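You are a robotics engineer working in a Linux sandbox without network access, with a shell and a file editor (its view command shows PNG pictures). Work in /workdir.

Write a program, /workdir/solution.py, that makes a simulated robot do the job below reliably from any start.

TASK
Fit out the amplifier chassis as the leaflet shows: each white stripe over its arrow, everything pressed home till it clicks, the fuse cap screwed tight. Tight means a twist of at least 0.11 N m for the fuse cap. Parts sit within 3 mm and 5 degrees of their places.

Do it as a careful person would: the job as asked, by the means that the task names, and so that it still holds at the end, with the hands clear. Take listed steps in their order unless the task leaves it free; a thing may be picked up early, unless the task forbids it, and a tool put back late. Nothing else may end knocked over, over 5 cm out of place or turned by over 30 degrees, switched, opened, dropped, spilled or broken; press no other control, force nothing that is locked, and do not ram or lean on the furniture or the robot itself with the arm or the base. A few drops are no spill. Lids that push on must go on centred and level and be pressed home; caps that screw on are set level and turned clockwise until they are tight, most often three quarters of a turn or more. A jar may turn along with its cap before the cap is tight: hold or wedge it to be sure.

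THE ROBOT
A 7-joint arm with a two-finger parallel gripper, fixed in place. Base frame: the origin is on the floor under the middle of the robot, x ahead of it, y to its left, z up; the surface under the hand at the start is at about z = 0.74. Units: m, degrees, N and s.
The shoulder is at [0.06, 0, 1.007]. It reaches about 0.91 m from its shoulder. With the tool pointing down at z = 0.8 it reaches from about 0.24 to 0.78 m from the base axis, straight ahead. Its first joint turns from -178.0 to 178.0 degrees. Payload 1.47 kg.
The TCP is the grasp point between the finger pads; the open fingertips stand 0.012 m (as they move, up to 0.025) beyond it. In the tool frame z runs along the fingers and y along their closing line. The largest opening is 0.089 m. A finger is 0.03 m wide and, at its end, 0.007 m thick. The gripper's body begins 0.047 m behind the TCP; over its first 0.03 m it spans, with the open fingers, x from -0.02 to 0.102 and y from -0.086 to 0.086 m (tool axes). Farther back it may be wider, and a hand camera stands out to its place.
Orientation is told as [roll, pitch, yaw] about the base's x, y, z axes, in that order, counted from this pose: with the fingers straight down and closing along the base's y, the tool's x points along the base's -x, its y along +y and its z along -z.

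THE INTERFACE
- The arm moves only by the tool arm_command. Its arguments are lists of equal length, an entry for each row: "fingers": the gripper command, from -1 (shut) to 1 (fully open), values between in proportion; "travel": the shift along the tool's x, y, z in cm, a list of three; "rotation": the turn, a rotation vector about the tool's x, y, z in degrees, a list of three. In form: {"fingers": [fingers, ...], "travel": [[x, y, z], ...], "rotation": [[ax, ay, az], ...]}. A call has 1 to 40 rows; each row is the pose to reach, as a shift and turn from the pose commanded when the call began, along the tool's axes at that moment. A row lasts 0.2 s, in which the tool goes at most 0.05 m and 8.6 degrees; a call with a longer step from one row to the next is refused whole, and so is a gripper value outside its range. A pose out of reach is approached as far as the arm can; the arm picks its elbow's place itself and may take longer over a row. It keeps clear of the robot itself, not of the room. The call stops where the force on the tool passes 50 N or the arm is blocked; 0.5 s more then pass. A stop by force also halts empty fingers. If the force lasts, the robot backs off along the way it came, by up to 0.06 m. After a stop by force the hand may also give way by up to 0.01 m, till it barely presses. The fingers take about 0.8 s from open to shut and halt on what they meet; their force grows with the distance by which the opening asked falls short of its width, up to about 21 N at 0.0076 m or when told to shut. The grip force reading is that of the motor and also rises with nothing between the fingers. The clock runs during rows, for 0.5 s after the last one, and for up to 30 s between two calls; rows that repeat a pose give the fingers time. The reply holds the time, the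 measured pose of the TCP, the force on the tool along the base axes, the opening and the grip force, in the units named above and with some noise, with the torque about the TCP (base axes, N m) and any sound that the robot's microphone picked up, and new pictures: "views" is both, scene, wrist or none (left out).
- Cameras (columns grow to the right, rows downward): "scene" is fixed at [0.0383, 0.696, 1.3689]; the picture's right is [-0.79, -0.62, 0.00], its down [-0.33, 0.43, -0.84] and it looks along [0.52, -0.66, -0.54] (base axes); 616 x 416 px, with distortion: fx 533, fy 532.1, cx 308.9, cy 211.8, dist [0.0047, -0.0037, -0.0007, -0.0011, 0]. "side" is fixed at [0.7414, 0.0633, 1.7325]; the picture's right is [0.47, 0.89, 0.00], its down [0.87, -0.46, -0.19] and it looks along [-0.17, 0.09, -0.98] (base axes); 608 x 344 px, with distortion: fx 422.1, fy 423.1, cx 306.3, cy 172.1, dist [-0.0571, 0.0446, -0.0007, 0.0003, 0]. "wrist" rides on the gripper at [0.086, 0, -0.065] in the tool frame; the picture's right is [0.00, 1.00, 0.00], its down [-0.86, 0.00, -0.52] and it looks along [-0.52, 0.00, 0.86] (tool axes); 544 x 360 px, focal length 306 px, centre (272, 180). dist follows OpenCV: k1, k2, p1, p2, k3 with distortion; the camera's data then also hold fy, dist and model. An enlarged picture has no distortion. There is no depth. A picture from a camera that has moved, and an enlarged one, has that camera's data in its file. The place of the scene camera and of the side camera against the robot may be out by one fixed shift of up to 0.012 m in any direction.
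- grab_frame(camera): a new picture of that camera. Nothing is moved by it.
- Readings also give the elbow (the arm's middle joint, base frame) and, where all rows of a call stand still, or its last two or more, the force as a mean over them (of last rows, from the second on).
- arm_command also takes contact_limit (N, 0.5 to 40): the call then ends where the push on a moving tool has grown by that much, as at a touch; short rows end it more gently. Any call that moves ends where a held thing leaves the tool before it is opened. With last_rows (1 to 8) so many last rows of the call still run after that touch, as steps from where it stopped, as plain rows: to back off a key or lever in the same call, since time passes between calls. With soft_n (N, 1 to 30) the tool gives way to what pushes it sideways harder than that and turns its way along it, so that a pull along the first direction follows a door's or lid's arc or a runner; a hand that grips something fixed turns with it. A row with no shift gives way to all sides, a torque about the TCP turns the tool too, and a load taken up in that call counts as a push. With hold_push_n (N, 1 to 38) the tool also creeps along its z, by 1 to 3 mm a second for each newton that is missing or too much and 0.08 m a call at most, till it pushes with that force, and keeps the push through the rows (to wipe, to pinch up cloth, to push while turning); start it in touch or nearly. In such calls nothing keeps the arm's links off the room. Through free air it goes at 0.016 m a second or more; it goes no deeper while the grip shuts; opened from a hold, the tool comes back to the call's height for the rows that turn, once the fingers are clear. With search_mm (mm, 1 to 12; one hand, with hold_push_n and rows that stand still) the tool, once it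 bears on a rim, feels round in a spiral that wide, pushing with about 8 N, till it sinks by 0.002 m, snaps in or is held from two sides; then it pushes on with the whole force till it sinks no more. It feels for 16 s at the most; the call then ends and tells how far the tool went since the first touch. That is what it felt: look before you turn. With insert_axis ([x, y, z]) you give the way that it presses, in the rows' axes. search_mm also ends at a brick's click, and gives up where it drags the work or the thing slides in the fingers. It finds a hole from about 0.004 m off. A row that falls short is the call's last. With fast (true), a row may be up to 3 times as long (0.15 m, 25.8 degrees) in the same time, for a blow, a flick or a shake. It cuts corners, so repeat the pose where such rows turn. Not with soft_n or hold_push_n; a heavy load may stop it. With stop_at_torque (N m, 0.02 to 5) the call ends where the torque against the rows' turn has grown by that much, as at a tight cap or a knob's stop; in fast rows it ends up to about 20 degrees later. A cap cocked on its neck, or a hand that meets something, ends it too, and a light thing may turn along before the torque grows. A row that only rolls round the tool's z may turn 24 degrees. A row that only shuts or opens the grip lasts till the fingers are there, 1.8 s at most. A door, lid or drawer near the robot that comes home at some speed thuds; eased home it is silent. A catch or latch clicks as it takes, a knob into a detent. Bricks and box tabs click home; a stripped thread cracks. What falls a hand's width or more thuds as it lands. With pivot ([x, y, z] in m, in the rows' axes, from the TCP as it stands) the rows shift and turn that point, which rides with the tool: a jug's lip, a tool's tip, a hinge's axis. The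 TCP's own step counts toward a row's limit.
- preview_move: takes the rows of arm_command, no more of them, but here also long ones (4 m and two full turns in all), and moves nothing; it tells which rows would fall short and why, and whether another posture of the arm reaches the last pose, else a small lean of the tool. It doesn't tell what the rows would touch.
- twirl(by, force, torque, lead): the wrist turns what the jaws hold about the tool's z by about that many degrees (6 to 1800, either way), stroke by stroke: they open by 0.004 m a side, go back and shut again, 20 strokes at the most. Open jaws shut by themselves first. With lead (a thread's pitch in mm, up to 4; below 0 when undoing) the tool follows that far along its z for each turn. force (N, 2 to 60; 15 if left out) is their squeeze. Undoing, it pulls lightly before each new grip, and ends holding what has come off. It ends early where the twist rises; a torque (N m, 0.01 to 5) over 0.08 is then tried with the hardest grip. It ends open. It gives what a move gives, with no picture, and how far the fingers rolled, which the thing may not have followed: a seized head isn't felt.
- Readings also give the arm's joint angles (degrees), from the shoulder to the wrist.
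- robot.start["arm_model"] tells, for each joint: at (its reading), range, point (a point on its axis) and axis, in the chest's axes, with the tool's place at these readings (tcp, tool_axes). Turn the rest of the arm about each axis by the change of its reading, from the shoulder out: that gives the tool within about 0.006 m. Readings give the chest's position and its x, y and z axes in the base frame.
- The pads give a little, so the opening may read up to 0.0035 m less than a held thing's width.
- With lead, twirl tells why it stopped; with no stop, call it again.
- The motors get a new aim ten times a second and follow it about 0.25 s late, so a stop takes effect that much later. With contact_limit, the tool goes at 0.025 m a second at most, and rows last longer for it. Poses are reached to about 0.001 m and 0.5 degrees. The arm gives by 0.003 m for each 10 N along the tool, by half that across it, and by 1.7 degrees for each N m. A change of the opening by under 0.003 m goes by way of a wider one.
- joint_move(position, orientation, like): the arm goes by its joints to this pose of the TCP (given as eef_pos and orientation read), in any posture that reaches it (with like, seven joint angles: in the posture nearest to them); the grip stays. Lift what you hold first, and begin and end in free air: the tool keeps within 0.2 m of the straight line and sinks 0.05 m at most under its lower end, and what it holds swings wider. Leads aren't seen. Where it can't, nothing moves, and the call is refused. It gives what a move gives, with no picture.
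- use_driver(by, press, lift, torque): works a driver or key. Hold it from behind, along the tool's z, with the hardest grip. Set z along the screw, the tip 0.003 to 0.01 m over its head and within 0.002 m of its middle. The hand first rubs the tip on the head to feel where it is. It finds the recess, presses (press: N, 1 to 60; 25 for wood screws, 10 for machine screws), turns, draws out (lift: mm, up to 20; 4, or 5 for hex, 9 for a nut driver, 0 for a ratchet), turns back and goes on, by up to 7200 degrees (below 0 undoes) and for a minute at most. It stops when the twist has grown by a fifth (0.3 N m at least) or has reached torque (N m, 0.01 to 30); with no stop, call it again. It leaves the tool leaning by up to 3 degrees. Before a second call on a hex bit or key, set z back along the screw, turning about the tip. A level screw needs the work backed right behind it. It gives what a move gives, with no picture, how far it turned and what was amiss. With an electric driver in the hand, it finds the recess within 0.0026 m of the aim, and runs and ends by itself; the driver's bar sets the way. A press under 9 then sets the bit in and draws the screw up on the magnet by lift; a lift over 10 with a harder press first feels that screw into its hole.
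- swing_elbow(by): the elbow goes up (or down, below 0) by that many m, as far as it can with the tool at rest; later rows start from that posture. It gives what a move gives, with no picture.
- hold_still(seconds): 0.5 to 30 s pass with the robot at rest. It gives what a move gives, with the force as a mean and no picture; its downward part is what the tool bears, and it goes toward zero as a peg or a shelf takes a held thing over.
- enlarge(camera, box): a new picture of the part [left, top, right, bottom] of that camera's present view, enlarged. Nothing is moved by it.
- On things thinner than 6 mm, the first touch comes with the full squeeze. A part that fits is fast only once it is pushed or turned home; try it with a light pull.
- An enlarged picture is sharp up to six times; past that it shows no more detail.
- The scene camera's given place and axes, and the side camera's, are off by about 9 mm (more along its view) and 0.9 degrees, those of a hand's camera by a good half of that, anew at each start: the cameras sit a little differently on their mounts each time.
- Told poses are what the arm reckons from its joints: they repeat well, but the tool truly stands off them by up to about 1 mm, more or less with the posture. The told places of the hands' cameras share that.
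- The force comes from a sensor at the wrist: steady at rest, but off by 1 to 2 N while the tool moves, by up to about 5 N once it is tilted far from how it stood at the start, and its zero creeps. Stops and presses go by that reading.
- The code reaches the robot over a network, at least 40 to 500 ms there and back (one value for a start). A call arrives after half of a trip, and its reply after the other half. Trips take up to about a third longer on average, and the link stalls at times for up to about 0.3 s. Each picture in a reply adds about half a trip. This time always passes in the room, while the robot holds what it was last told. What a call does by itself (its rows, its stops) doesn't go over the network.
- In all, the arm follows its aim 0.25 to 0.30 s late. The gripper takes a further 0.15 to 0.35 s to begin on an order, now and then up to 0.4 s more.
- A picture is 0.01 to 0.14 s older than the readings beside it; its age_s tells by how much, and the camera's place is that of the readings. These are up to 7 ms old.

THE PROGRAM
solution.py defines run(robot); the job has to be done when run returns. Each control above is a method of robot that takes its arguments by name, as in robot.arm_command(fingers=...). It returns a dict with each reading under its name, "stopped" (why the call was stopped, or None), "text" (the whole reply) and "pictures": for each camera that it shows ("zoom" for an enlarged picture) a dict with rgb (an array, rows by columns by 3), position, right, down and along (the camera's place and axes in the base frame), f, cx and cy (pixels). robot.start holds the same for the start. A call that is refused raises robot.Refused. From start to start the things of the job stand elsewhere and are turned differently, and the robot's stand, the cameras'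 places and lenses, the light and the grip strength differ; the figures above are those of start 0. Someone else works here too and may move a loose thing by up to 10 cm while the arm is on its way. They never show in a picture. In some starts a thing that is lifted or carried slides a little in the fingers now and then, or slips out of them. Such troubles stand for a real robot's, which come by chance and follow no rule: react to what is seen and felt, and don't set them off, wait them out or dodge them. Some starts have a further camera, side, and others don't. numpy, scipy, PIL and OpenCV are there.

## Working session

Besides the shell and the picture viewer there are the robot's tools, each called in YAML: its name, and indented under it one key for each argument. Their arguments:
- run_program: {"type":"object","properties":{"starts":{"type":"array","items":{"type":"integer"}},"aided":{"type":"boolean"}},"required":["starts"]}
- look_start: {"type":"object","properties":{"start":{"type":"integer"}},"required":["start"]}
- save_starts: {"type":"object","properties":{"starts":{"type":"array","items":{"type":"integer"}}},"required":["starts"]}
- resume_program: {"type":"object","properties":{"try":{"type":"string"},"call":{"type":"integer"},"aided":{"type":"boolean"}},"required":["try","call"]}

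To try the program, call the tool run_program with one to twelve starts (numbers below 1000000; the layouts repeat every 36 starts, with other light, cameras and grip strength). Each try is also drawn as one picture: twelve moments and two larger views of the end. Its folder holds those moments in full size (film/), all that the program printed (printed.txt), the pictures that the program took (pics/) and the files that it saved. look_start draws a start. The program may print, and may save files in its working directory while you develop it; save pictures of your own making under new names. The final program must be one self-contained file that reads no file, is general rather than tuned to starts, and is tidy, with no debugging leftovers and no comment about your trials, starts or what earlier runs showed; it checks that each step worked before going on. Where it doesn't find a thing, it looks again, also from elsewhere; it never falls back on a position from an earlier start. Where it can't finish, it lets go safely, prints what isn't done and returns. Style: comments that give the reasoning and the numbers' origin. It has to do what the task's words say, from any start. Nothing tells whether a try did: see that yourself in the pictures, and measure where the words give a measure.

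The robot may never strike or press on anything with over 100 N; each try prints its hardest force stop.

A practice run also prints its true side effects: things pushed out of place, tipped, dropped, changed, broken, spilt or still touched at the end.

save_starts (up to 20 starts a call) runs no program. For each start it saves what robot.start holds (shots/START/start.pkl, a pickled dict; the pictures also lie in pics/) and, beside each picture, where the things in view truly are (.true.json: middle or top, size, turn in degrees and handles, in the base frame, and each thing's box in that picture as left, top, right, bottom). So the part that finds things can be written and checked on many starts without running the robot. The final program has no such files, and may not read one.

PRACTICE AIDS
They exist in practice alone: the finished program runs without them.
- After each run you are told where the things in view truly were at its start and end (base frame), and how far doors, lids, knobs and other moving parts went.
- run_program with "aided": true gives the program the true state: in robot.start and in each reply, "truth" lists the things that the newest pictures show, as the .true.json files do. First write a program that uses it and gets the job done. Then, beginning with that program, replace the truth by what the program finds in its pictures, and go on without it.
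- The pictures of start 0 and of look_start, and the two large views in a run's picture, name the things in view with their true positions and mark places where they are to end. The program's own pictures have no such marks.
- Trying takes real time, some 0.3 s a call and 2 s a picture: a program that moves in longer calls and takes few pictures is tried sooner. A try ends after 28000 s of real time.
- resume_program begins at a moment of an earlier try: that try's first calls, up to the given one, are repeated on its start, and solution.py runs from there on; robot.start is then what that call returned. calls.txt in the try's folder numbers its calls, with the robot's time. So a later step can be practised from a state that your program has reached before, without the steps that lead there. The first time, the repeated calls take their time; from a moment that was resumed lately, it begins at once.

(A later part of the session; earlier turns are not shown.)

View /workdir/tmp/m.png

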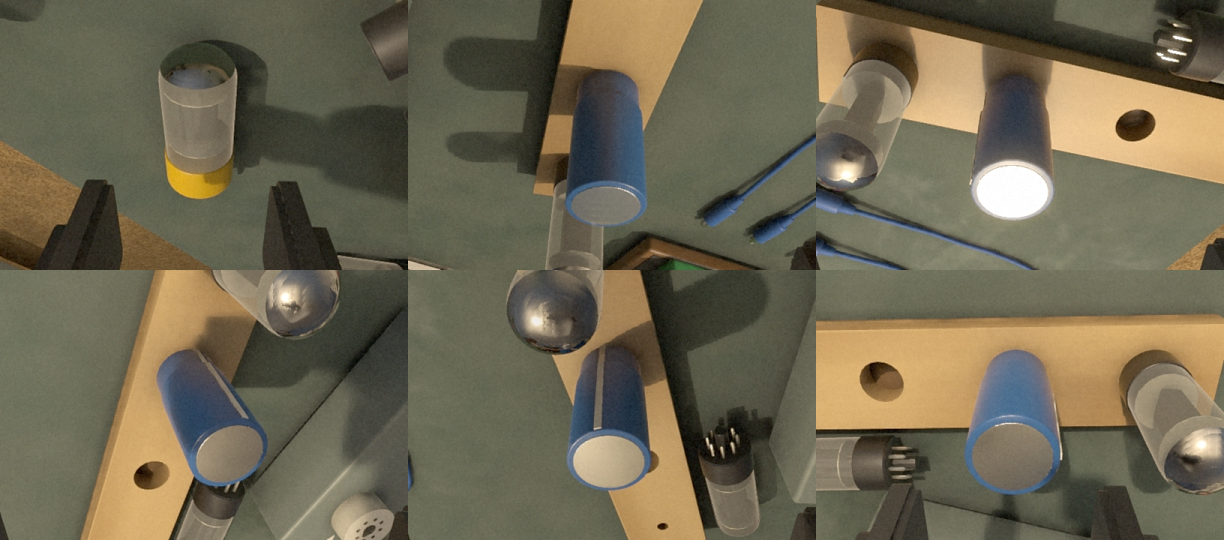

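```bash
cd /workdir && cat mk.sh && wc -l src/* && cat exp/dbg.py && ./mk.sh exp/dbg.py && python -c "import ast;ast.parse(open('solution.py').read())" && ls
```

```text
#!/bin/bash
# solution.py = all of src + optional experiment files
cd /workdir; cat src/*.py "$@" > /workdir/solution.py
   120 src/a_base.py
   161 src/b_model.py
   156 src/c_view.py
   252 src/d_part.py
    86 src/d_relief.py
   163 src/e_arm.py
   308 src/f_plan.py
   191 src/g_bench.py
   526 src/h_job.py
  1963 total


# ======== debug wrapper (development only)
import pickle,time,traceback
np.set_printoptions(precision=1,suppress=True,linewidth=200)
_N={FUSE:'fuse',CAP:'fuse cap',CAPACITOR:'capacitor can',SHORT:'short valve',TALL:'tall valve',RECTIFIER:'rectifier valve',SHIELD:'valve shield'}
class _D: tool=None; maxfail=7; truth=[]; clock=0; n=0; pics=0; f=None; log=open('log.txt','w'); short=[]; last=None
_T0=time.time()
def L(*a):
    _D.log.write('%4d %4.0f p%d '%(_D.n,_D.clock,_D.pics)+('[%.0f %.0f] '%(time.time()-_T0,time.process_time()) if str(a[0]).startswith(('==','stock')) else '')+' '.join(str(x) for x in a)+'\n'); _D.log.flush()
class _Robot:
    def __init__(s,r): s.r=r; s.start=r.start; s.Refused=r.Refused
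    def __getattr__(s,name):
        def call(**k):
            res=getattr(s.r,name)(**k); _D.n+=1
            if res.get('pictures'):
                _D.pics+=1; _D.truth=res.get('truth') or []; _D.last=res
            _D.clock=res.get('clock',_D.clock)
            extra=[t for t in re.split(r' \| |\n',res['text']) if ':' not in t or t.startswith(('heard','stopped','strokes','fingers rolled')) or 'short' in t]
            extra=[t[:110] for t in extra if 'changed by as much' not in t]
            if name not in('grab_frame','enlarge') and (extra and extra!=['heard: snap'] or name!='arm_command'): L('  ',name,extra,res.get('joint angles'))
            return res
        return call
def err(kind,where,keyed=False):
    G=[t for t in _D.truth if t['name']==_N.get(kind) and 'centre' in t]
    if not G: return ''
    g=min(G,key=lambda t:norm(kind.middle(where)-t['centre']))
    s='err%s tilt %.1f/%s'%((kind.middle(where)-g['centre'])*1e3,tilt_of(where),g.get('tilt'))
    if g.get('tilt',0)>45: s+=' dir %.1f'%((bearing(where[:3,2])-g['yaw'])%180-90)
    elif keyed: s+=' stripe %.1f'%wrap(bearing(where[:3,0])-g['yaw']+90)
    return s
def _wrap(cls,name,after=None,before=None):
    old=getattr(cls,name)
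    def new(self,*a,**k):
        if before: before(self,*a,**k)
        try: r=old(self,*a,**k)
        except Setback as e:
            if not hasattr(e,'seen'): e.seen=1; L('!!',name,e); _D.short.append('%d:%s'%(_D.n,e))
            if len(_D.short)>_D.maxfail: raise SystemError('abort')
            raise
        if after: after(self,r,*a,**k)
        return r
    setattr(cls,name,new)
_ex=examine; _scores=[]; _fp=fit_part
def fit_part(views,kind,guess,*a):
    r=_fp(views,kind,guess,*a); _D.fit=(r[1],guess,r[0]); return r
def examine(views,kind,guess,doubt):
    r=_ex(views,kind,guess,doubt); _scores.append(r[0]); return r
def sc():
    s='sc '+' '.join('%.2f'%x for x in _scores[:2])+(' ..%.2f'%max(_scores[2:]) if len(_scores)>2 else ''); _scores.clear(); return s
def dump(f,name):
    b=f.bench
    pickle.dump(dict(chassis=b.chassis,stands=[(k is FUSE_STAND,w) for k,w in b.stands],parts=[(_N[p.kind],p.pose,p.aligned,p.pressed,p.fitted) for p in b.parts],clutter=b.clutter.astype(np.float32),clearings=b.clearings,mount=f.mount,balance=f.balance,held=b.parts.index(f.held) if f.held else None,grip=f.grip,pose=f.arm.pose),open(name,'wb'))
def _stock(b,r,views):
    _scores.clear(); L('stock',[(p.kind.name[:6],int(tilt_of(p.pose))) for p in b.parts if not p.fitted],'missing',[k.name for k in b.missing()],len(b.stands))
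_wrap(Bench,'take_stock',_stock)
def _do(f,step): dump(f,'state%d.pkl'%_D.n); L('== step',step[0].name)
_wrap(Fitter,'do',before=_do)
_wrap(Fitter,'locate',lambda f,r,p:L('locate',p.kind.name,sc(),err(p.kind,p.pose,p.kind.keyed),'aligned' if p.aligned else '',(p.middle*1e3).round()),lambda f,p:_scores.clear())
_wrap(Fitter,'approach',lambda f,r,p,h,o:L('approach share %.2f'%_D.fit[0],((_D.fit[2]-_D.fit[1])[:3,3]*1e3),err(p.kind,p.pose),'open %.0f'%((o-p.kind.width)*1e3),'miss',(f.arm.pose[:3,3]-(p.pose@h)[:3,3])*1e3,f.arm.joints),lambda f,*a:_scores.clear())
_wrap(Fitter,'pick',lambda f,r,*a:L('picked w %.1f'%(f.arm.width*1e3)))
def _g1(f,*a):
    h=f.held; L('held',err(h.kind,f.arm.pose@f.grip,h.kind.keyed and h.aligned))
_wrap(Fitter,'sight',before=_g1)
_wrap(Arm,'by_joints',lambda a,r,g:L('by_joints',r,a.joints))
_wrap(Fitter,'sight',lambda f,r,*a:L('sight',r*1e3,'%.2f'%_D.fit[0] if a[0].name=='hole' else ''))
def _f0(f,tool,place): _D.n0=_D.n; _D.tool=tool
_wrap(Arm,'move',lambda a,r,goal,*x,**k:k.get('contact_limit',12)!=12 and _D.tool is not None and L('    probe aim',(goal[:2,3]-_D.tool[:2,3])*1e3,'at',(a.pose[:3,3]-_D.tool[:3,3])*1e3,'F',a.force,'stop' if a.stopped else '','click' if a.clicked else ''))
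_wrap(Fitter,'withdraw',before=lambda *a:setattr(_D,'tool',None))
_wrap(Fitter,'feel_in',lambda f,r,tool,place:L('feel',place.name,r,'probes',(_D.n-_D.n0)/2),_f0)
_wrap(Planner,'best_move',lambda s,r,kind,picks,offers:L('plan',*(['%.1f pick %.1f lean %d'%(r[0],picks[1][r[1]],picks[3][r[1]]),r[2].name,(r[3][:3,3]*1e3).round()] if r[2] else ['NONE',len(picks[0])])))
_wrap(Fitter,'is_home',lambda f,r,p,seat:p.pressed and L('home',r,(inv(seat.pose)@p.pose)[:3,3]*1e3,'turn %.1f'%bearing((inv(seat.pose)@p.pose)[:3,0])))
_wrap(Planner,'best_nudge',lambda s,r,p,b:L('nudge %.1f'%r[0],*([] if r[1] is None else ['open %.0f by %.0f turn %.0f lean %.0f'%(r[2]*1e3,norm(r[3])*1e3,wrap(bearing(r[4][:3,2])-bearing(p.pose[:3,2])),180-tilt_of(r[1]))])))
_wrap(Fitter,'best_slide',lambda f,r,p:L('best_slide %.1f'%r[0],r[1],[o.kind.name for o in r[2]]))
def _sl(f,r,d):
    c=[t for t in _D.truth if t['name']=='amplifier chassis']; C=f.bench.chassis
    L('slid',d,(inv(f.origin)@C)[:3,3]*1e3,'yaw %.1f'%bearing((inv(f.origin)@C)[:3,0]),*(['err',(inv(pose((*c[0]['centre'][:2],TABLE))@spin(c[0]['yaw'])@pose((0,.009,0)))@C)[:2,3]*1e3,'%.1f'%wrap(bearing(C[:3,0])-c[0]['yaw'])] if c else []))
_wrap(Fitter,'slide',_sl)
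_wrap(Arm,'move',lambda a,r,goal,*x,**k:x==(0.07,) and L('  drag',a.pose[:3,3]*1e3,a.stopped or '',a.force))
for _n in ('nudge','go','put','carry','tighten','first_survey'): _wrap(Fitter,_n)
_rs=read_stripe
def read_stripe(view,kind,where):
    r=_rs(view,kind,where)
    if not hasattr(view,'said'): view.said=1; L('   stripe %.1f c%.2f facing %.0f'%(*r,bearing(apply(inv(where),view.eye))))
    return r
_run=run
def run(robot):
    global print
    print=lambda *a:None
    t0=time.process_time()
    try: _run(_Robot(robot))
    except SystemError: L('aborted')
    except Exception: L(traceback.format_exc()); _D.short.append(traceback.format_exc()[-300:])
    import builtins; builtins.print('calls',_D.n,'pics',_D.pics,'cpu %.0f'%(time.process_time()-t0),_D.short[:8])
_x.py
ba.py
dev.py
exp
explib.py
lg
log.txt
mk.sh
mkback.py
mont.py
mp.py
ov.py
pics
px
runs
shots
showg.py
sol.py
solution.py
src
st.py
start0
sub.py
t_bench.py
t_cal.py
t_col.py
t_dbg.py
t_fit.py
t_geo.py
t_grip.py
t_grip2.py
t_hard.py
t_map.py
t_plan.py
t_push.py
t_rel.py
t_s2.py
t_search.py
t_str.py
tmp
tools_montage.py
truth.py
```

```bash
cd /workdir && cat src/a_base.py src/b_model.py
```

```text
import functools
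import itertools
import re

import cv2
import numpy as np
from scipy import ndimage
from scipy.optimize import least_squares
from scipy.spatial import KDTree
from scipy.spatial.transform import Rotation

TABLE = 0.74
UP = np.array([0.0, 0.0, 1.0])


# ---------------------------------------------------------------- geometry

def unit(v):
    v = np.asarray(v, float)
    return v / np.maximum(np.linalg.norm(v, axis=-1, keepdims=True), 1e-12)


def pose(position=(0, 0, 0), turn=(0, 0, 0)):
    """A 4 x 4 pose, or a stack of them, from a position and a rotation vector in degrees."""
    position, turn = np.broadcast_arrays(np.array(position, float), np.array(turn, float))
    T = np.tile(np.eye(4), turn.shape[:-1] + (1, 1))
    T[..., :3, :3] = Rotation.from_rotvec(np.radians(turn).reshape(-1, 3)).as_matrix().reshape(turn.shape + (3,))
    T[..., :3, 3] = position
    return T


def spin(degrees):
    return pose(turn=np.multiply.outer(degrees, UP))


def frame(origin, z, x=(0.8, 0.6, 0.01)):
    """The pose with this origin and z axis whose x axis is nearest to x."""
    z = unit(z)
    y = unit(np.cross(z, x))
    T = np.eye(4)
    T[:3] = np.c_[np.cross(y, z), y, z, origin]
    return T


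def turn_of(T):
    return Rotation.from_matrix(T[..., :3, :3]).as_rotvec(degrees=True)


def apply(T, points):
    """The points as seen from outside the pose T; a stack of poses gives a stack of point sets."""
    points = np.asarray(points)
    if T.ndim == 2:
        return points @ T[:3, :3].T + T[:3, 3]
    return points @ T[:, :3, :3].transpose(0, 2, 1) + T[:, None, :3, 3]


def raised(T, height):
    return pose(np.multiply.outer(height, UP)) @ T


def heading(degrees):
    angle = np.radians(degrees)
    return np.stack([np.cos(angle), np.sin(angle), 0 * angle], -1)


def bearing(v):
    return np.degrees(np.arctan2(v[..., 1], v[..., 0]))


def tilt_of(T):
    """The angle between a pose's z axis and straight up."""
    return np.degrees(np.arccos(np.clip(T[..., 2, 2], -1, 1)))


def wrap(degrees):
    return (degrees + 180) % 360 - 180


def circle(radius, z, count=32):
    return radius * heading(np.arange(count) * 360 / count) + z * UP


def corners(low, high):
    return np.array(list(itertools.product(*zip(low, high))))


def box_skin(box, step):
    """Points at most this far apart on all faces of a box, given by its low and high corner."""
    sides = [np.linspace(low, high, int((high - low) / step) + 2) for low, high in zip(*box)]
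    points = np.stack(np.meshgrid(*sides), -1).reshape(-1, 3)
    return points[((points == box[0]) | (points == box[1])).any(1)]


def box_distance(where, box, points):
    local = apply(inv(where), points)
    return norm(local - np.clip(local, *box), axis=-1)


def lattice(half_x, half_y, step):
    """A level grid of points round the origin: rows along y, columns along x."""
    x, y = np.meshgrid(*(np.arange(-round(h / step), round(h / step) + 1) * step for h in (half_x, half_y)))
    return np.stack([x, y, 0 * x], -1)


def ramp(value, zero, one):
    return np.clip((value - zero) / (one - zero), 0, 1)


def vertex(before, at, after):
    """Where the parabola through three neighbouring values peaks, in steps from the middle one."""
    return np.clip(0.5 * (before - after) / np.minimum(before - 2 * at + after, -1e-9), -0.5, 0.5)


def best_of(entries):
    """The entry whose first item is greatest."""
    return max(entries, key=lambda entry: entry[0])


inv = np.linalg.inv
norm = np.linalg.norm


# ---------------------------------------------------------------- the hand

# The hand camera in the tool frame: at the told place, looking 31 degrees in towards the fingers.
CAMERA = frame((0.086, 0, -0.065), (-0.5156, 0, 0.8568), (0, 1, 0))
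FULL_OPENING = 0.089
PAD_HALF, PAD_BACK = 0.016, -0.017


def fingertip(opening):
    """How far the fingertips stand beyond the TCP; the fingers swing on links, so it varies."""
    return np.interp(opening, (0, 0.015, 0.032, 0.045, 0.06, 0.089), (0.0238, 0.025, 0.0246, 0.023, 0.0204, 0.0115))


def finger_boxes(opening):
    """Both fingers as boxes (low corner, high corner) in the tool frame: tip, shank and knuckle."""
    y, tip = opening / 2, fingertip(opening)
    one = [((-PAD_HALF, y, tip - 0.009), (PAD_HALF, y + 0.007, tip)),
           ((-PAD_HALF, y, tip - 0.042), (PAD_HALF, y + 0.0135, tip - 0.009)),
           ((-PAD_HALF, y + 0.003, tip - 0.058), (PAD_HALF, y + 0.018, tip - 0.040))]
    return one + [((low[0], -high[1], low[2]), (high[0], -low[1], high[2])) for low, high in one]


def hand_points(opening):
    """Points all over the hand. All but the fingers is taken a few millimetres larger than it measures."""
    body = [((-0.027, -0.056, -0.075), (0.027, 0.056, -0.046)),  # the palm
            ((-0.040, -0.056, -0.160), (0.040, 0.056, -0.075)),
            ((-0.061, -0.030, -0.124), (-0.040, 0.030, -0.078)),  # the plug on its back
            ((0.067, -0.018, -0.103), (0.113, 0.018, -0.057)),  # the camera and its bracket
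            ((0.040, -0.014, -0.135), (0.075, 0.014, -0.088))]
    wrist = ((-0.048, -0.048, -0.29), (0.048, 0.048, -0.16))
    # Each finger hangs on links that run out to a corner and from there back to the body.
    corner = [np.interp(opening, (0, 0.032, 0.06, 0.089), way) for way in ((0.06, 0.072, 0.082, 0.091),
                                                                          (-0.04, -0.046, -0.056, -0.068))]
    link = np.vstack([np.linspace((opening / 2 + 0.018, -0.022), corner, 8), np.linspace(corner, (0.06, -0.11), 6)])
    links = [[(x, side * y, z) for y, z in link] for x in (-0.013, 0, 0.013) for side in (-1, 1)]
    return np.vstack([box_skin(box, 0.008) for box in finger_boxes(opening)] + [box_skin(box, 0.018) for box in body]
                     + [box_skin(wrist, 0.03)] + links)


# ---------------------------------------------------------------- the work

# The chassis frame: origin on the table under its middle, x to the right as seen from the knobs, y to the
# back. All sizes here were measured by triangulation with the hand camera. Every arrow points along -y.
SOCKET_TOP = 0.072
SOCKETS = np.array([(x, y, SOCKET_TOP) for x, y in
                    [(-0.058, 0.04), (-0.125, -0.04), (-0.06, -0.04), (0, -0.04), (0.06, -0.04), (0.12, -0.04)]])
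HOLDER = np.array([-0.125, 0.04, 0.0775])
CHASSIS_BOXES = [((-0.16, -0.082, 0), (0.16, 0.078, 0.055)),  # the case
                 ((-0.092, -0.097, 0), (0.023, -0.082, 0.04)),  # its knobs
                 ((-0.006, 0.016, 0), (0.046, 0.072, 0.102)),  # the two transformers
                 ((0.072, 0.010, 0), (0.146, 0.075, 0.116))]
CHASSIS_BOXES += [((x - 0.016, y - 0.016, 0), (x + 0.016, y + 0.016, z)) for x, y, z in SOCKETS]
CHASSIS_BOXES += [(HOLDER * (1, 1, 0) - (0.009, 0.009, 0), HOLDER + (0.009, 0.009, 0))]

# The smaller transformer, 52 by 54 mm, stands about over the centre of mass and serves as a handle.
HANDLE, HANDLE_WIDTH = np.array([0.02, 0.044, 0.074]), 0.055

# The frame of a wooden stand is in its top face, with y along it.
STAND_HALF, STAND_TOP = (0.027, 0.135), 0.018
STAND_BOX = ((-STAND_HALF[0], -STAND_HALF[1], -STAND_TOP), (*STAND_HALF, 0))


class Kind:
    """A kind of part. All are round about their z axis, with the origin at the foot.

    bands: from the foot up, each a colour and its outline as (height, radius) pairs in mm.
    top: the colour seen from above, and the radii (mm) of the flat circles there.
    grip: the stretch of heights (mm) that the pads may hold.
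    stripe: a stretch of heights (mm) over which it bears a white stripe, which is then on its +x side.
    """

    def __init__(self, name, bands, top, grip, stripe=()):
        self.name, self.keyed, self.grip, self.stripe = name, bool(stripe), np.array(grip) / 1000, np.array(stripe) / 1000
        self.bands = [(colour, np.array(outline) / 1000) for colour, outline in bands]
        self.top, *self.discs = top[0], *(radius / 1000 for radius in top[1:])
        self.profile = np.vstack([outline for _, outline in self.bands])
        self.length, self.radius = self.profile.max(0)
        self.width = 2 * self.radius
        # The edges that show in a picture are the silhouettes of these point sets.
        shapes = [outline[:2] if colour == "pins" else outline for colour, outline in self.bands]
        shapes += [[(self.length, radius)] for radius in self.discs]
        self.shapes = [np.vstack([circle(r, z, 48) for z, r in outline]) for outline in shapes]

    def radius_at(self, height):
        return np.interp(height, *self.profile.T, left=0, right=0)

    def middle(self, where):
        return apply(where, self.length / 2 * UP)

    def both_ways(self, where):
        """This pose, and the same turned end for end."""
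        return where, where @ pose(self.length * UP, (180, 0, 0))

    def distance(self, where, points):
        """How far points are outside the cylinder round the part."""
        local = apply(inv(where), points)
        sideways, along = norm(local[..., :2], axis=-1) - self.radius, abs(local[..., 2] - self.length / 2) - self.length / 2
        return np.hypot(np.maximum(sideways, 0), np.maximum(along, 0))

    def skin(self, step):
        """Points about this far apart all over the part, ends included."""
        rings = [(z, self.radius_at(z)) for z in np.linspace(0, self.length, int(self.length / step) + 2)]
        rings += [(z, r) for z, end in self.profile[[0, -1]] for r in np.arange(0, end, step)]
        return np.vstack([circle(r, z, int(2 * np.pi * r / step) + 2) for z, r in rings])

    def foot_height(self, tilt):
        """How high the foot is over a level surface on which the part rests at this tilt."""
        return (self.profile @ (-np.cos(np.radians(tilt)), np.sin(np.radians(tilt)))).max()


def valve(name, colour, length, radius):
    glass = [(31.5, radius), (length - 10, radius), (length - 6, radius - 1.3)]
    dome = [glass[-1], (length - 3, 0.7 * radius), (length - 1, 0.42 * radius), (length, 1)]
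    bands = [PINS, (colour, BASE), ("glass", glass), ("mirror", dome)]
    return Kind(name, bands, ("dome",), (14, length - 9), (16, 28))


PINS = ("pins", [(0, 4), (3.9, 4), (4, 10), (13.5, 10)])
BASE, PIN_LENGTH = [(13.5, 16), (31.5, 16)], 0.0135
FUSE = Kind("fuse", [("mirror", [(0, 3.2), (6, 3.2)]), ("white", [(6, 3), (26, 3)]), ("mirror", [(26, 3.2), (32, 3.2)])],
            ("metal", 3.2), (20, 32))
CAP = Kind("fuse cap", [("shade", [(0, 12.5), (24.5, 12.5)])], ("slate", 12.5), (6, 24.5))
CAPACITOR = Kind("capacitor", [PINS, ("blue", BASE), ("blue", [(31.5, 17), (84, 17)])], ("metal", 15.2), (14, 83),
                 (36, 76))
SHORT = valve("short valve", "red", 71.3, 14.5)
TALL = valve("tall valve", "black", 93.3, 15)
RECTIFIER = valve("rectifier", "yellow", 83.3, 15)
SHIELD = Kind("shield", [("mirror", [(0, 20.3), (77, 20.3)])], ("steel", 20, 8), (25, 77))


def fixture(name, box, holes, radius):
    """A box with round marks on it. It is fitted to pictures like a part that consists of its edges alone."""
    kind = Kind(name, [("wood", [(0, 11)])], ("wood",), (0, 0))
    kind.holes = np.array(holes)
    kind.shapes = [corners(*box), corners(*box)[1::2]] + list(circle(radius, 0, 48) + kind.holes[:, None])
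    return kind


CHASSIS = fixture("chassis", CHASSIS_BOXES[0], SOCKETS, 0.016)
# One stand is divided into three places, the other into four, of which the last is a small hole for the fuse.
PLAIN_STAND = fixture("stand", STAND_BOX, np.outer((-0.09, 0, 0.09), (0, 1, 0)), 0.011)
FUSE_STAND = fixture("stand", STAND_BOX, np.outer((-0.1005, -0.0335, 0.0335), (0, 1, 0)), 0.011)
FUSE_IN_STAND = pose((0, 0.1005, -0.015))

# Colours as ranges of brightness, greenness and warmth (see tones) relative to the mat. They cover 95 % of what
# each surface was measured to show under warm, cool, bright and dim light.
COLOURS = {"red": ((-1.6, 0.7), (-2, -0.25), (0.5, 3)),
           "yellow": ((-1, 1.1), (0.12, 2), (0.85, 3)),
           "blue": ((-1, 0.8), (-0.4, -0.03), (-3, -0.4)),
           "black": ((-2.5, 0.15), (-0.2, -0.075), (-0.05, 0.2)),
           "shade": ((-3, -0.7), (-0.2, 0.05), (-0.1, 0.3)),
           "slate": ((-0.8, 0.45), (-0.2, -0.085), (0, 0.12)),
           "glass": ((-0.05, 0.55), (-0.16, -0.065), (0.03, 0.25)),
           "dome": ((-0.9, 0.8), (-0.2, -0.1), (-0.4, 0.05)),
           "steel": ((0.3, 2), (-0.2, -0.07), (-0.3, 0.25)),
           "metal": ((-0.5, 2), (-0.2, -0.07), (-0.3, 0.3)),
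           "white": ((0.4, 2), (-0.15, -0.06), (-0.1, 0.26)),
           "wood": ((-0.6, 1.2), (-0.07, 0.12), (0.42, 0.8)),
           "mat": ((-1.5, 0.4), (-0.035, 0.08), (-0.12, 0.12))}
```

```bash
cd /workdir && cat src/c_view.py src/d_part.py
```

```text
# ---------------------------------------------------------------- pictures

class View:
    """A picture with its camera. Pixels that show the robot's own fingers are marked unknown (NaN)."""

    def __init__(self, picture, mount=np.eye(4), balance=(0, 1), opening=None):
        self.told = np.eye(4)
        self.told[:3] = np.column_stack([picture[key] for key in ("right", "down", "along", "position")])
        self.pose = self.told @ mount
        self.focal = picture["f"]
        self.centre = np.array([picture["cx"], picture["cy"]]) - 0.5
        self.rgb = picture["rgb"].astype(np.float32)
        # What lies below the floor is unknown too: the end of a part that is sunk in a hole.
        self.balance, self.tones, self.floor = balance, None, 0.0
        for low, high in [] if opening is None else finger_boxes(opening):
            # The allowance is for the camera's uncertain seat; the pads' inner faces get less of it.
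            box = corners(np.subtract(low, (0.003, 0.0015, 0.003)), np.add(high, (0.003, 0.0015, 0.003)))
            self.hide(apply(self.told @ inv(CAMERA), box))

    def hide(self, points):
        """Marks all that lies behind a convex body as unknown."""
        mask = np.zeros(self.rgb.shape[:2], np.uint8)
        cv2.fillConvexPoly(mask, cv2.convexHull(self.project(points).round().astype(np.int32)), 1)
        self.rgb[mask > 0], self.tones = np.nan, None

    @property
    def eye(self):
        return self.pose[:3, 3]

    def project(self, points):
        local = (points - self.eye) @ self.pose[:3, :3]
        return self.centre + self.focal * local[..., :2] / np.maximum(local[..., 2:], 0.01)

    def rays(self, pixels):
        """The rays through these pixels, each of unit depth."""
        flat = (pixels - self.centre) / self.focal
        return flat @ self.pose[:3, :2].T + self.pose[:3, 2]

    def at(self, points, image=None):
        """What the picture, or a layer made from it, shows at these points of the room."""
        return sample(self.rgb if image is None else image, np.where(points[..., 2:] > self.floor, self.project(points), -9))

    def sees(self, point, margin=0.0):
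        return np.isfinite(self.at(point + circle(margin, 0, 6))).all()


def sample(image, pixels):
    flat = np.clip(pixels.reshape(-1, 2), -9, 9000).astype(np.float32)
    # OpenCV takes no more than 32767 places in a row, so they are folded into rows of 1024.
    folded = np.resize(flat, (len(flat) // 1024 + 1, 1024, 2))
    values = cv2.remap(image, folded, None, cv2.INTER_LINEAR, borderValue=(np.nan,) * 4)
    return values.reshape((-1,) + image.shape[2:])[:len(flat)].reshape(pixels.shape[:-1] + image.shape[2:])


def known_mean(values, weights=1.0, axis=0, doubt=1e-6):
    """The weighted mean of the known values; doubt is the weight of an extra zero."""
    weights = np.isfinite(values) * weights
    return (np.nan_to_num(values) * weights).sum(axis) / (weights.sum(axis) + doubt)


def peaks(score, apart, count):
    """Rows and columns of the highest local maxima."""
    top = np.argwhere((score == ndimage.maximum_filter(score, apart)) & (score > 0))
    return top[np.argsort(-score[tuple(top.T)])[:count]]


# ---------------------------------------------------------------- the chassis

def socket_face(points):
    """Brightness of a socket's top, in its own frame: eight pin holes and the keyed middle hole on white."""
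    def outside(centre, radius):
        return ramp(norm(points[..., :2] - centre[:2], axis=-1), radius - 0.0004, radius + 0.0004)

    face = outside(np.zeros(2), 0.0043) * outside(np.array([0, -0.0042]), 0.0013)
    for pin in 0.0087 * heading(22.5 + 45 * np.arange(8)):
        face = face * outside(pin, 0.0014)
    return face.astype(np.float32)


def spot_chassis(view):
    """The chassis pose that best explains a picture's white discs, and how well (0 to 1).

    The picture is laid flat at the height of the sockets, so only the true chassis has their pattern at
    its true size; the drawings on the leaflet do not.
    """
    step = 0.003
    grid = lattice(0.6, 0.9, step) + (0.4, 0, TABLE + SOCKET_TOP)
    light = np.log(view.at(grid).mean(-1) + 10)
    radius = norm(lattice(0.027, 0.027, step), axis=-1)

    def ring(inner, outer):
        kernel = ((radius >= inner) & (radius <= outer)).astype(np.float32)
        blind = cv2.filter2D(np.isnan(light).astype(np.float32), -1, kernel) > 0.5
        return np.where(blind, np.nan, cv2.filter2D(np.nan_to_num(light), -1, kernel / kernel.sum()))

    face = ring(0.006, 0.015)
    disc = np.nan_to_num(ramp(face - ring(0.020, 0.027), 0.1, 0.55) * ramp(face - ring(0, 0.0035), -0.1, 0.1))
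    disc = cv2.dilate(disc.astype(np.float32), np.ones((2, 2))) * 0.5 + disc * 0.5
    found = grid[tuple(peaks(disc, 7, 40).T)]
    best = (0.0, np.eye(4))
    # Any two discs may be any two sockets; the other four then say whether that is so.
    for a, b in itertools.permutations(found, 2):
        for p, q in itertools.combinations(SOCKETS, 2):
            if abs(norm(b - a) - norm(q - p)) < 0.008:
                guess = pose((a + b) / 2) @ spin(bearing(b - a) - bearing(q - p)) @ pose(-(p + q) / 2)
                score = known_mean(sample(disc, (apply(guess, SOCKETS) - grid[0, 0])[:, :2] / step), doubt=0.01)
                best = best_of([best, (score, guess)])
    return best


def sight_socket(view, socket, reach):
    """The pixel at which an empty socket's middle is seen, within reach of its expected pose; or None."""
    step, half = 0.0004, 0.0128
    patch = view.at(apply(socket, lattice(half + reach, half + reach, step))).mean(-1)
    if np.isnan(patch).mean() > 0.2:
        return None
    inner = lattice(half, half, step)
    mask = (norm(inner, axis=-1) < half + 0.002).astype(np.float32)
    fit = np.nan_to_num(cv2.matchTemplate(np.nan_to_num(patch), socket_face(inner), cv2.TM_CCOEFF_NORMED, mask=mask),
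                        posinf=0, neginf=0)
    i, j = np.unravel_index(fit.argmax(), fit.shape)
    if fit[i, j] < 0.65 or not 0 < min(i, j) <= max(i, j) < len(fit) - 1:
        return None
    shift = np.array([j + vertex(*fit[i, j - 1:j + 2]), i + vertex(*fit[i - 1:i + 2, j])]) - len(fit) // 2
    return view.project(apply(socket, np.r_[shift * step, 0]))


def calibrate(views, chassis):
    """The chassis pose and the hand camera's true seat, from the sockets as seen from several sides.

    Returns them with the number of sightings that agree to half a millimetre.
    """
    mount, agreed = np.eye(4), 0
    for reach in (0.016, 0.003):
        seen = [(view, socket, sight_socket(view, chassis @ pose(socket), reach))
                for view in views for socket in SOCKETS]
        seen = [entry for entry in seen if entry[2] is not None]
        if len(seen) < 8:
            break

        def misfit(x):
            for view in views:
                view.pose = view.told @ pose(x[3:6] / 1000, x[6:])
            moved = chassis @ pose((*x[:2] / 1000, 0), x[2] * UP)
            errors = [(view.project(apply(moved, socket)) - pixel) / view.focal * norm(view.eye - moved[:3, 3])
                      for view, socket, pixel in seen]
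            # In mm. Weak ties keep the camera's seat near what is told of it.
            return np.r_[np.ravel(errors) * 1000, x[3:6] * 0.02, x[6:] * 0.1]

        fit = least_squares(misfit, np.r_[np.zeros(3), mount[:3, 3] * 1000, turn_of(mount)], loss="soft_l1", f_scale=0.3)
        agreed = int((norm(misfit(fit.x)[:-6].reshape(-1, 2), axis=1) < 0.5).sum())
        chassis = chassis @ pose((*fit.x[:2] / 1000, 0), fit.x[2] * UP)
        mount = pose(fit.x[3:6] / 1000, fit.x[6:])
    return chassis, mount, agreed


# ---------------------------------------------------------------- finding parts

def tones(view):
    """Brightness, greenness and warmth of each pixel, as logarithms, so that shade changes only the first."""
    if view.tones is None:
        red, green, blue = np.log(view.rgb + 6).transpose(2, 0, 1)
        plain = np.dstack([cv2.GaussianBlur((red + green + blue) / 3, (3, 3), 0.6),
                           cv2.GaussianBlur(green - (red + blue) / 2, (5, 5), 1.0),
                           cv2.GaussianBlur(red - blue, (5, 5), 1.0)])
        view.tones = ((plain - view.balance[0]) * view.balance[1]).astype(np.float32)
    return view.tones


def outline(view, kind, where, spacing):
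    """Points along the part's visible edges, in its own frame, with their normals in the picture."""
    points, normals = [], []
    scale = view.focal / norm(view.eye - kind.middle(where))
    for shape in kind.shapes:
        pixels = view.project(apply(where, shape))
        loop = cv2.convexHull(pixels.astype(np.float32), returnPoints=False)[:, 0]
        loop = np.r_[loop, loop[0]]
        sides = np.diff(pixels[loop], axis=0)
        way = np.r_[0, np.cumsum(norm(sides, axis=1))]
        stops = np.arange(0, way[-1], spacing * scale)
        points.append(np.column_stack([np.interp(stops, way, column) for column in shape[loop].T]))
        normals.append(unit(sides[np.searchsorted(way, stops, "right") - 1] @ [[0, -1], [1, 0]]))
    points, normals = np.vstack(points), np.vstack(normals)
    # An edge is hidden where the line from it to the camera runs through the part itself.
    sight = points + np.multiply.outer(np.geomspace(0.001, 0.08, 14), unit(apply(inv(where), view.eye) - points))
    hidden = (norm(sight[..., :2], axis=-1) < kind.radius_at(sight[..., 2]) - 0.0005).any(0)
    return points[~hidden], normals[~hidden]


def nearest_edges(view, points, normals, reach):
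    """For each point of the room: the nearest clear edge along its normal, and how clear it is (0 to 1, or NaN)."""
    pixels = view.project(points)
    span = max(reach * view.focal / norm(view.eye - points.mean(0)), 2.0)
    offsets = np.linspace(-span, span, 2 * int(min(span, 10)) + 5)
    line = pixels[:, None] + offsets[:, None] * normals[:, None]
    across, along = normals[:, None] * max(0.8, span / 10), normals[:, None] @ [[0, -1], [1, 0]]
    change = sum(sample(tones(view), line + across + k * along) - sample(tones(view), line - across + k * along)
                 for k in (-1.5, 0, 1.5)) / 3
    # Hue counts for more than brightness, since shadows have edges too.
    contrast = norm(change * (1, 3, 1), axis=-1)
    seen = np.isfinite(contrast[:, len(offsets) // 2]) & (points[:, 2] > view.floor)
    contrast = np.nan_to_num(contrast, nan=9.0)
    before, at, after = contrast[:, :-2], contrast[:, 1:-1], contrast[:, 2:]
    clear = np.where((at >= before) & (at > after) & (at < 9), at**2 / (at**2 + 0.12**2), 0)
    best = (clear * np.exp(-0.7 * (offsets[1:-1] / span)**2)).argmax(1)
    pick = np.arange(len(points)), best
    shift = offsets[best + 1] + vertex(before[pick], at[pick], after[pick]) * (offsets[1] - offsets[0])
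    return pixels + shift[:, None] * normals, np.where(seen, clear[pick], np.nan)


def fit_part(views, kind, guess, doubt, reaches=(6, 4, 3, 2, 1.5, 1)):
    """Pulls the part's outline onto the edges in the pictures. Returns the pose and the share of outline found.

    doubt: how far the guess may be off along its x, y, z (mm) and about them (degrees).
    reaches: how far to look for edges in each round (mm); for a thin part, less.
    """
    centre = pose(kind.length / 2 * UP)

    def placed(x):
        return guess @ centre @ pose(x[..., :3] / 1000, x[..., 3:]) @ inv(centre)

    x, share = np.zeros(6), 0.0
    for reach in np.multiply(reaches, min(1, kind.radius / 0.006)) if views else ():
        nudged = placed(x + np.eye(7, 6, -1) * 0.1)
        slopes, errors, clear, grain = [], [], [], []
        for view in views:
            points, normals = outline(view, kind, nudged[0], min(0.0025, kind.radius / 3))
            room = apply(nudged, points)
            edges, strength = nearest_edges(view, room[0], normals, reach / 1000)
            millimetres = norm(view.eye - room[0], axis=1) / view.focal * 1000
            gaps = ((edges - view.project(room)) * normals).sum(-1) * millimetres
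            slopes.append((gaps[0] - gaps[1:]).T / 0.1)
            errors.append(gaps[0])
            clear.append(strength)
            grain.append(0.25 + 0.6 * millimetres)
        slopes, errors, clear, grain = map(np.concatenate, (slopes, errors, clear, grain))
        step = np.zeros(6)
        for _ in range(5):
            # Neighbouring points share their errors, so each counts as if it were good to 2 mm only.
            weights = np.nan_to_num(clear) / (1 + ((errors - slopes @ step) / (0.4 * grain + reach / 5))**2) / 2**2
            prior = 1 / np.square(doubt)
            step = np.linalg.solve(slopes.T * weights @ slopes + np.diag(prior), slopes.T * weights @ errors - prior * x)
        x = x + step
        share = known_mean(clear * ramp(abs(errors - slopes @ step) / grain, 1.7, 0.8), doubt=5)
    return placed(x), float(share)


def colour_balance(views, chassis):
    """The offset and gain that make tones the same in any light.

    Afterwards the green mat, which is most of what lies round the chassis, has no greenness and no warmth,
    the white sockets have a brightness of 1, and the black transformers a greenness of -0.11.
    """
    def shown(points):
        values = np.vstack([view.at(apply(chassis, points).reshape(-1, 3), tones(view)) for view in views])
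        return values[np.isfinite(values).all(1)]

    around = shown(lattice(0.24, 0.2, 0.01))
    mat = np.median(around, 0)
    for spread in (4, 2, 1, 1):
        mat = np.median(around[norm((around - mat) / (0.3, 0.04, 0.08), axis=1) < spread], 0)
    white = np.median(shown(SOCKETS[:, None] + circle(0.0135, 0, 8)), 0)
    tops = [lattice(0.015, 0.006, 0.003) + (np.add(low, high) / 2 + high[2] / 2 * UP) for low, high in CHASSIS_BOXES[2:4]]
    black = np.median(shown(np.array(tops)), 0)
    return np.array([(white[0] - 1, mat[1], mat[2]), (1, 0.11 / np.clip(mat[1] - black[1], 0.05, 0.16), 1)])


def is_colour(values, colour):
    """How well tones fit a colour (0 to 1; NaN where unknown)."""
    low, high = np.array(COLOURS[colour], np.float32).T
    beyond = np.maximum(low - values, values - high) / np.float32((0.3, 0.05, 0.15))
    return np.clip(1 - beyond, 0, 1).prod(-1)


def colour_map(views, places, colour):
    """How much of this colour the pictures agree on at these places; steep lines of sight count most."""
    shown = [is_colour(view.at(places, tones(view)), colour) for view in views]
    steep = [unit(view.eye - places)[..., 2]**8 for view in views]
    return known_mean(np.array(shown), np.array(steep), doubt=0.05).astype(np.float32)


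def likeness(views, kind, feet, axes):
    """For each of many poses: how well the part's colours show there, and stop at its edges (0 to 1)."""
    sides = [(colour, outline) for colour, outline in kind.bands if colour in COLOURS]
    shown, weights = [], []
    for view in views:
        sight = unit(view.eye - feet - axes * kind.length / 2)
        end_on = (sight * axes).sum(-1)
        facing = unit(sight - end_on[:, None] * axes)
        across = np.cross(axes, facing)

        def share(colour, spots):
            points = [feet + z * axes + x * facing + y * across for z, x, y in spots]
            return is_colour(view.at(np.array(points), tones(view)), colour).mean(0)

        scores, areas = [], []
        for colour, outline in sides:
            (low, radius), high = outline[0], outline[-1, 0]
            heights = np.linspace(low, high, 9)[[1, 4, 7]]
            inside = share(colour, [(z, 0.75 * radius, y * radius) for z in heights for y in (-0.65, 0.65)])
            outside = share(colour, [(z, 0, y * radius) for z in heights[::2] for y in (-1.35, 1.35)])
            scores.append(inside * (1 - 0.6 * outside))
            # A band seen nearly end on is a sliver or hidden; black is hard to tell in a part's own shade.
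            areas.append(ramp(abs(end_on), 0.98, 0.6 if colour == "black" else 0.85))
        # A second circle on top is a hole, which shows another colour.
        rim = circle(kind.radius, kind.length if kind.discs else kind.length - 0.005, 8)[:, [2, 0, 1]]
        inside = share(kind.top, rim * (1, 0.68, 0.68))
        outside = share(kind.top, rim[2:7] * (1, 1.35, 1.35))
        if len(kind.discs) > 1:
            outside = np.maximum(outside, share(kind.top, rim[:1] * (1, 0, 0)))
        shown.append(scores + [inside * (1 - 0.6 * outside)])
        weights.append(areas + [ramp(end_on, 0.5, 0.9)])
    shown, weights = np.array(shown), np.array(weights)
    # Every feature that can be seen has to be there: a geometric mean.
    evidence = np.minimum((weights * np.isfinite(shown)).sum(0), 1.5)
    return np.exp(known_mean(np.log(known_mean(shown, weights) + 0.03), evidence)) * ramp(evidence.sum(0), 0, 1)


def views_of(views, point, count):
    """Pictures that show a point from nearby and from sides as different as may be."""
    near = [view for view in views if view.sees(point, 0.035)] or [view for view in views if view.sees(point)]
    near = sorted(near, key=lambda view: norm(view.eye - point))[:2 * count]
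    picked = near[:1]
    while len(picked) < min(count, len(near)):
        picked.append(max(near, key=lambda view: min(norm(view.eye - other.eye) for other in picked)))
    return picked


def pose_doubt(tilt):
    """How far a resting part may be from a first guess; its frame has x up if it lies, z up if it stands."""
    if abs(tilt - 90) > 85:
        return 4, 4, 3, 3, 3, 0.01
    return (3, 4, 4, 12, 4, 0.01) if abs(tilt - 90) < 5 else (6, 6, 6, 12, 12, 0.01)


def search(views, kind, region, rests, allowed):
    """Likely poses of a part, as (score, pose).

    region: a level grid of places. rests: the (tilt, surface height) pairs to try. allowed: a test of a point.
    Patches of the part's colours give places; colours give the direction; edges give the pose and the verdict.
    """
    step = norm(region[0, 1] - region[0, 0])
    guesses = []
    for tilt, surface in rests:
        upright = tilt % 180 == 0
        marks = [(colour, outline[:, 0].mean()) for colour, outline in kind.bands if colour in COLOURS]
        marks = [(kind.top, kind.length - 0.002)] + marks[:1] if upright else marks[-2:]
        lean = np.radians(tilt)
        axes = heading(np.arange(0, 1 if upright else 360, 12)) * np.sin(lean) + UP * np.cos(lean)
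        shifts = lattice(0.4 * kind.radius, 0.4 * kind.radius, kind.radius * (0.1 if upright else 0.2)).reshape(-1, 1, 3)
        for colour, height in marks:
            places = region + (surface + kind.foot_height(tilt) + height * np.cos(lean)) * UP
            patch = colour_map(views, places, colour)
            patch = (cv2.GaussianBlur(patch, None, 0.5 * kind.radius / step)
                     - 0.8 * cv2.GaussianBlur(patch, None, 1.3 * kind.radius / step))
            for place in list(filter(allowed, places[tuple(peaks(patch - 0.02, 5, 300).T)]))[:25]:
                near = views_of(views, place, 6)
                feet = (place + shifts - height * axes).reshape(-1, 3)
                tried = np.tile(axes, (len(shifts), 1))
                if near:
                    score = likeness(near, kind, feet, tried)
                    guesses.append((score.max(), frame(feet[score.argmax()], tried[score.argmax()], (0.01, 0, 1)), tilt))
    found = []
    for score, guess, tilt in sorted(guesses, key=lambda entry: -entry[0]):
        if score > 0.2 and len(found) < 20 and all(norm(guess[:3, 3] - where[:3, 3]) > 0.003 for _, where in found):
            near = views_of(views, kind.middle(guess), 6)
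            # A second round lets a fit that has started off badly go on from where it got to.
            found.append(examine(near, kind, examine(near, kind, guess, pose_doubt(tilt))[1], pose_doubt(tilt)))
    return found


def examine(views, kind, guess, doubt):
    """Fits a part to pictures, and scores the outcome by edges and colours together (0 to 1)."""
    if not views:
        return 0.0, guess
    where, edges = fit_part(views, kind, guess, doubt)
    return edges * np.sqrt(likeness(views, kind, where[None, :3, 3], where[None, :3, 2])[0]), where


def bore_at_foot(views, where):
    """Above 0 if the cap's foot shows a bore darker than its rim; its outline is the same both ways round."""
    middle, rim = (np.array([view.at(apply(where, circle(radius, 0)), tones(view))[:, 0] for view in views]).mean(1)
                   for radius in (0.003, 0.01))
    facing = [unit(where[:3, 3] - view.eye) @ where[:3, 2] for view in views]
    # The bore was measured to be darker by 0.9 and more, the middle of the flat top by 0.1 at the most.
    return known_mean(rim - middle - 0.45, ramp(np.array(facing), 0.2, 0.6))


def read_stripe(view, kind, where):
    """The angle about the part's axis at which its stripe shows, and how clearly (0 for not at all)."""
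    # Centring the part on its outline in this very picture keeps the camera's errors out of the angle.
    where, _ = fit_part([view], kind, where, (1, 1, 0.5, 0.5, 0.5, 0.01), (1.5, 1))
    eye = apply(inv(where), view.eye) - kind.stripe.mean() * UP
    # The stripe is 3 mm (10 degrees) wide and stands 0.8 mm proud; it is read at half that height.
    angles = bearing(eye) + np.arange(-80, 80.1, 0.5)
    places = (kind.radius + 0.0004) * heading(angles) + np.multiply.outer(np.linspace(*kind.stripe, 9), UP)[:, None]
    white = np.log(view.at(apply(where, places)).min(-1) + 10)
    white = np.median(ndimage.uniform_filter1d(np.nan_to_num(white, nan=9), 5), 0)
    # Unlike a highlight, it has a sharp edge on both sides.
    rise, fall = white[16:-16] - white[:-32], white[16:-16] - white[32:]
    ridge = np.minimum(rise, fall) * (white[16:-16] < 6)
    middle = ridge.argmax()
    around = slice(middle, middle + 33)
    level = np.clip((white[around] - max(white[middle], white[middle + 32])) / max(ridge[middle], 0.01), 0.3, 0.7) - 0.3
    angle = (angles[around] * level).sum() / (level.sum() + 1e-9)
    return angle, ridge[middle] * ramp(norm(eye[:2]) / norm(eye), 0.1, 0.3)
```

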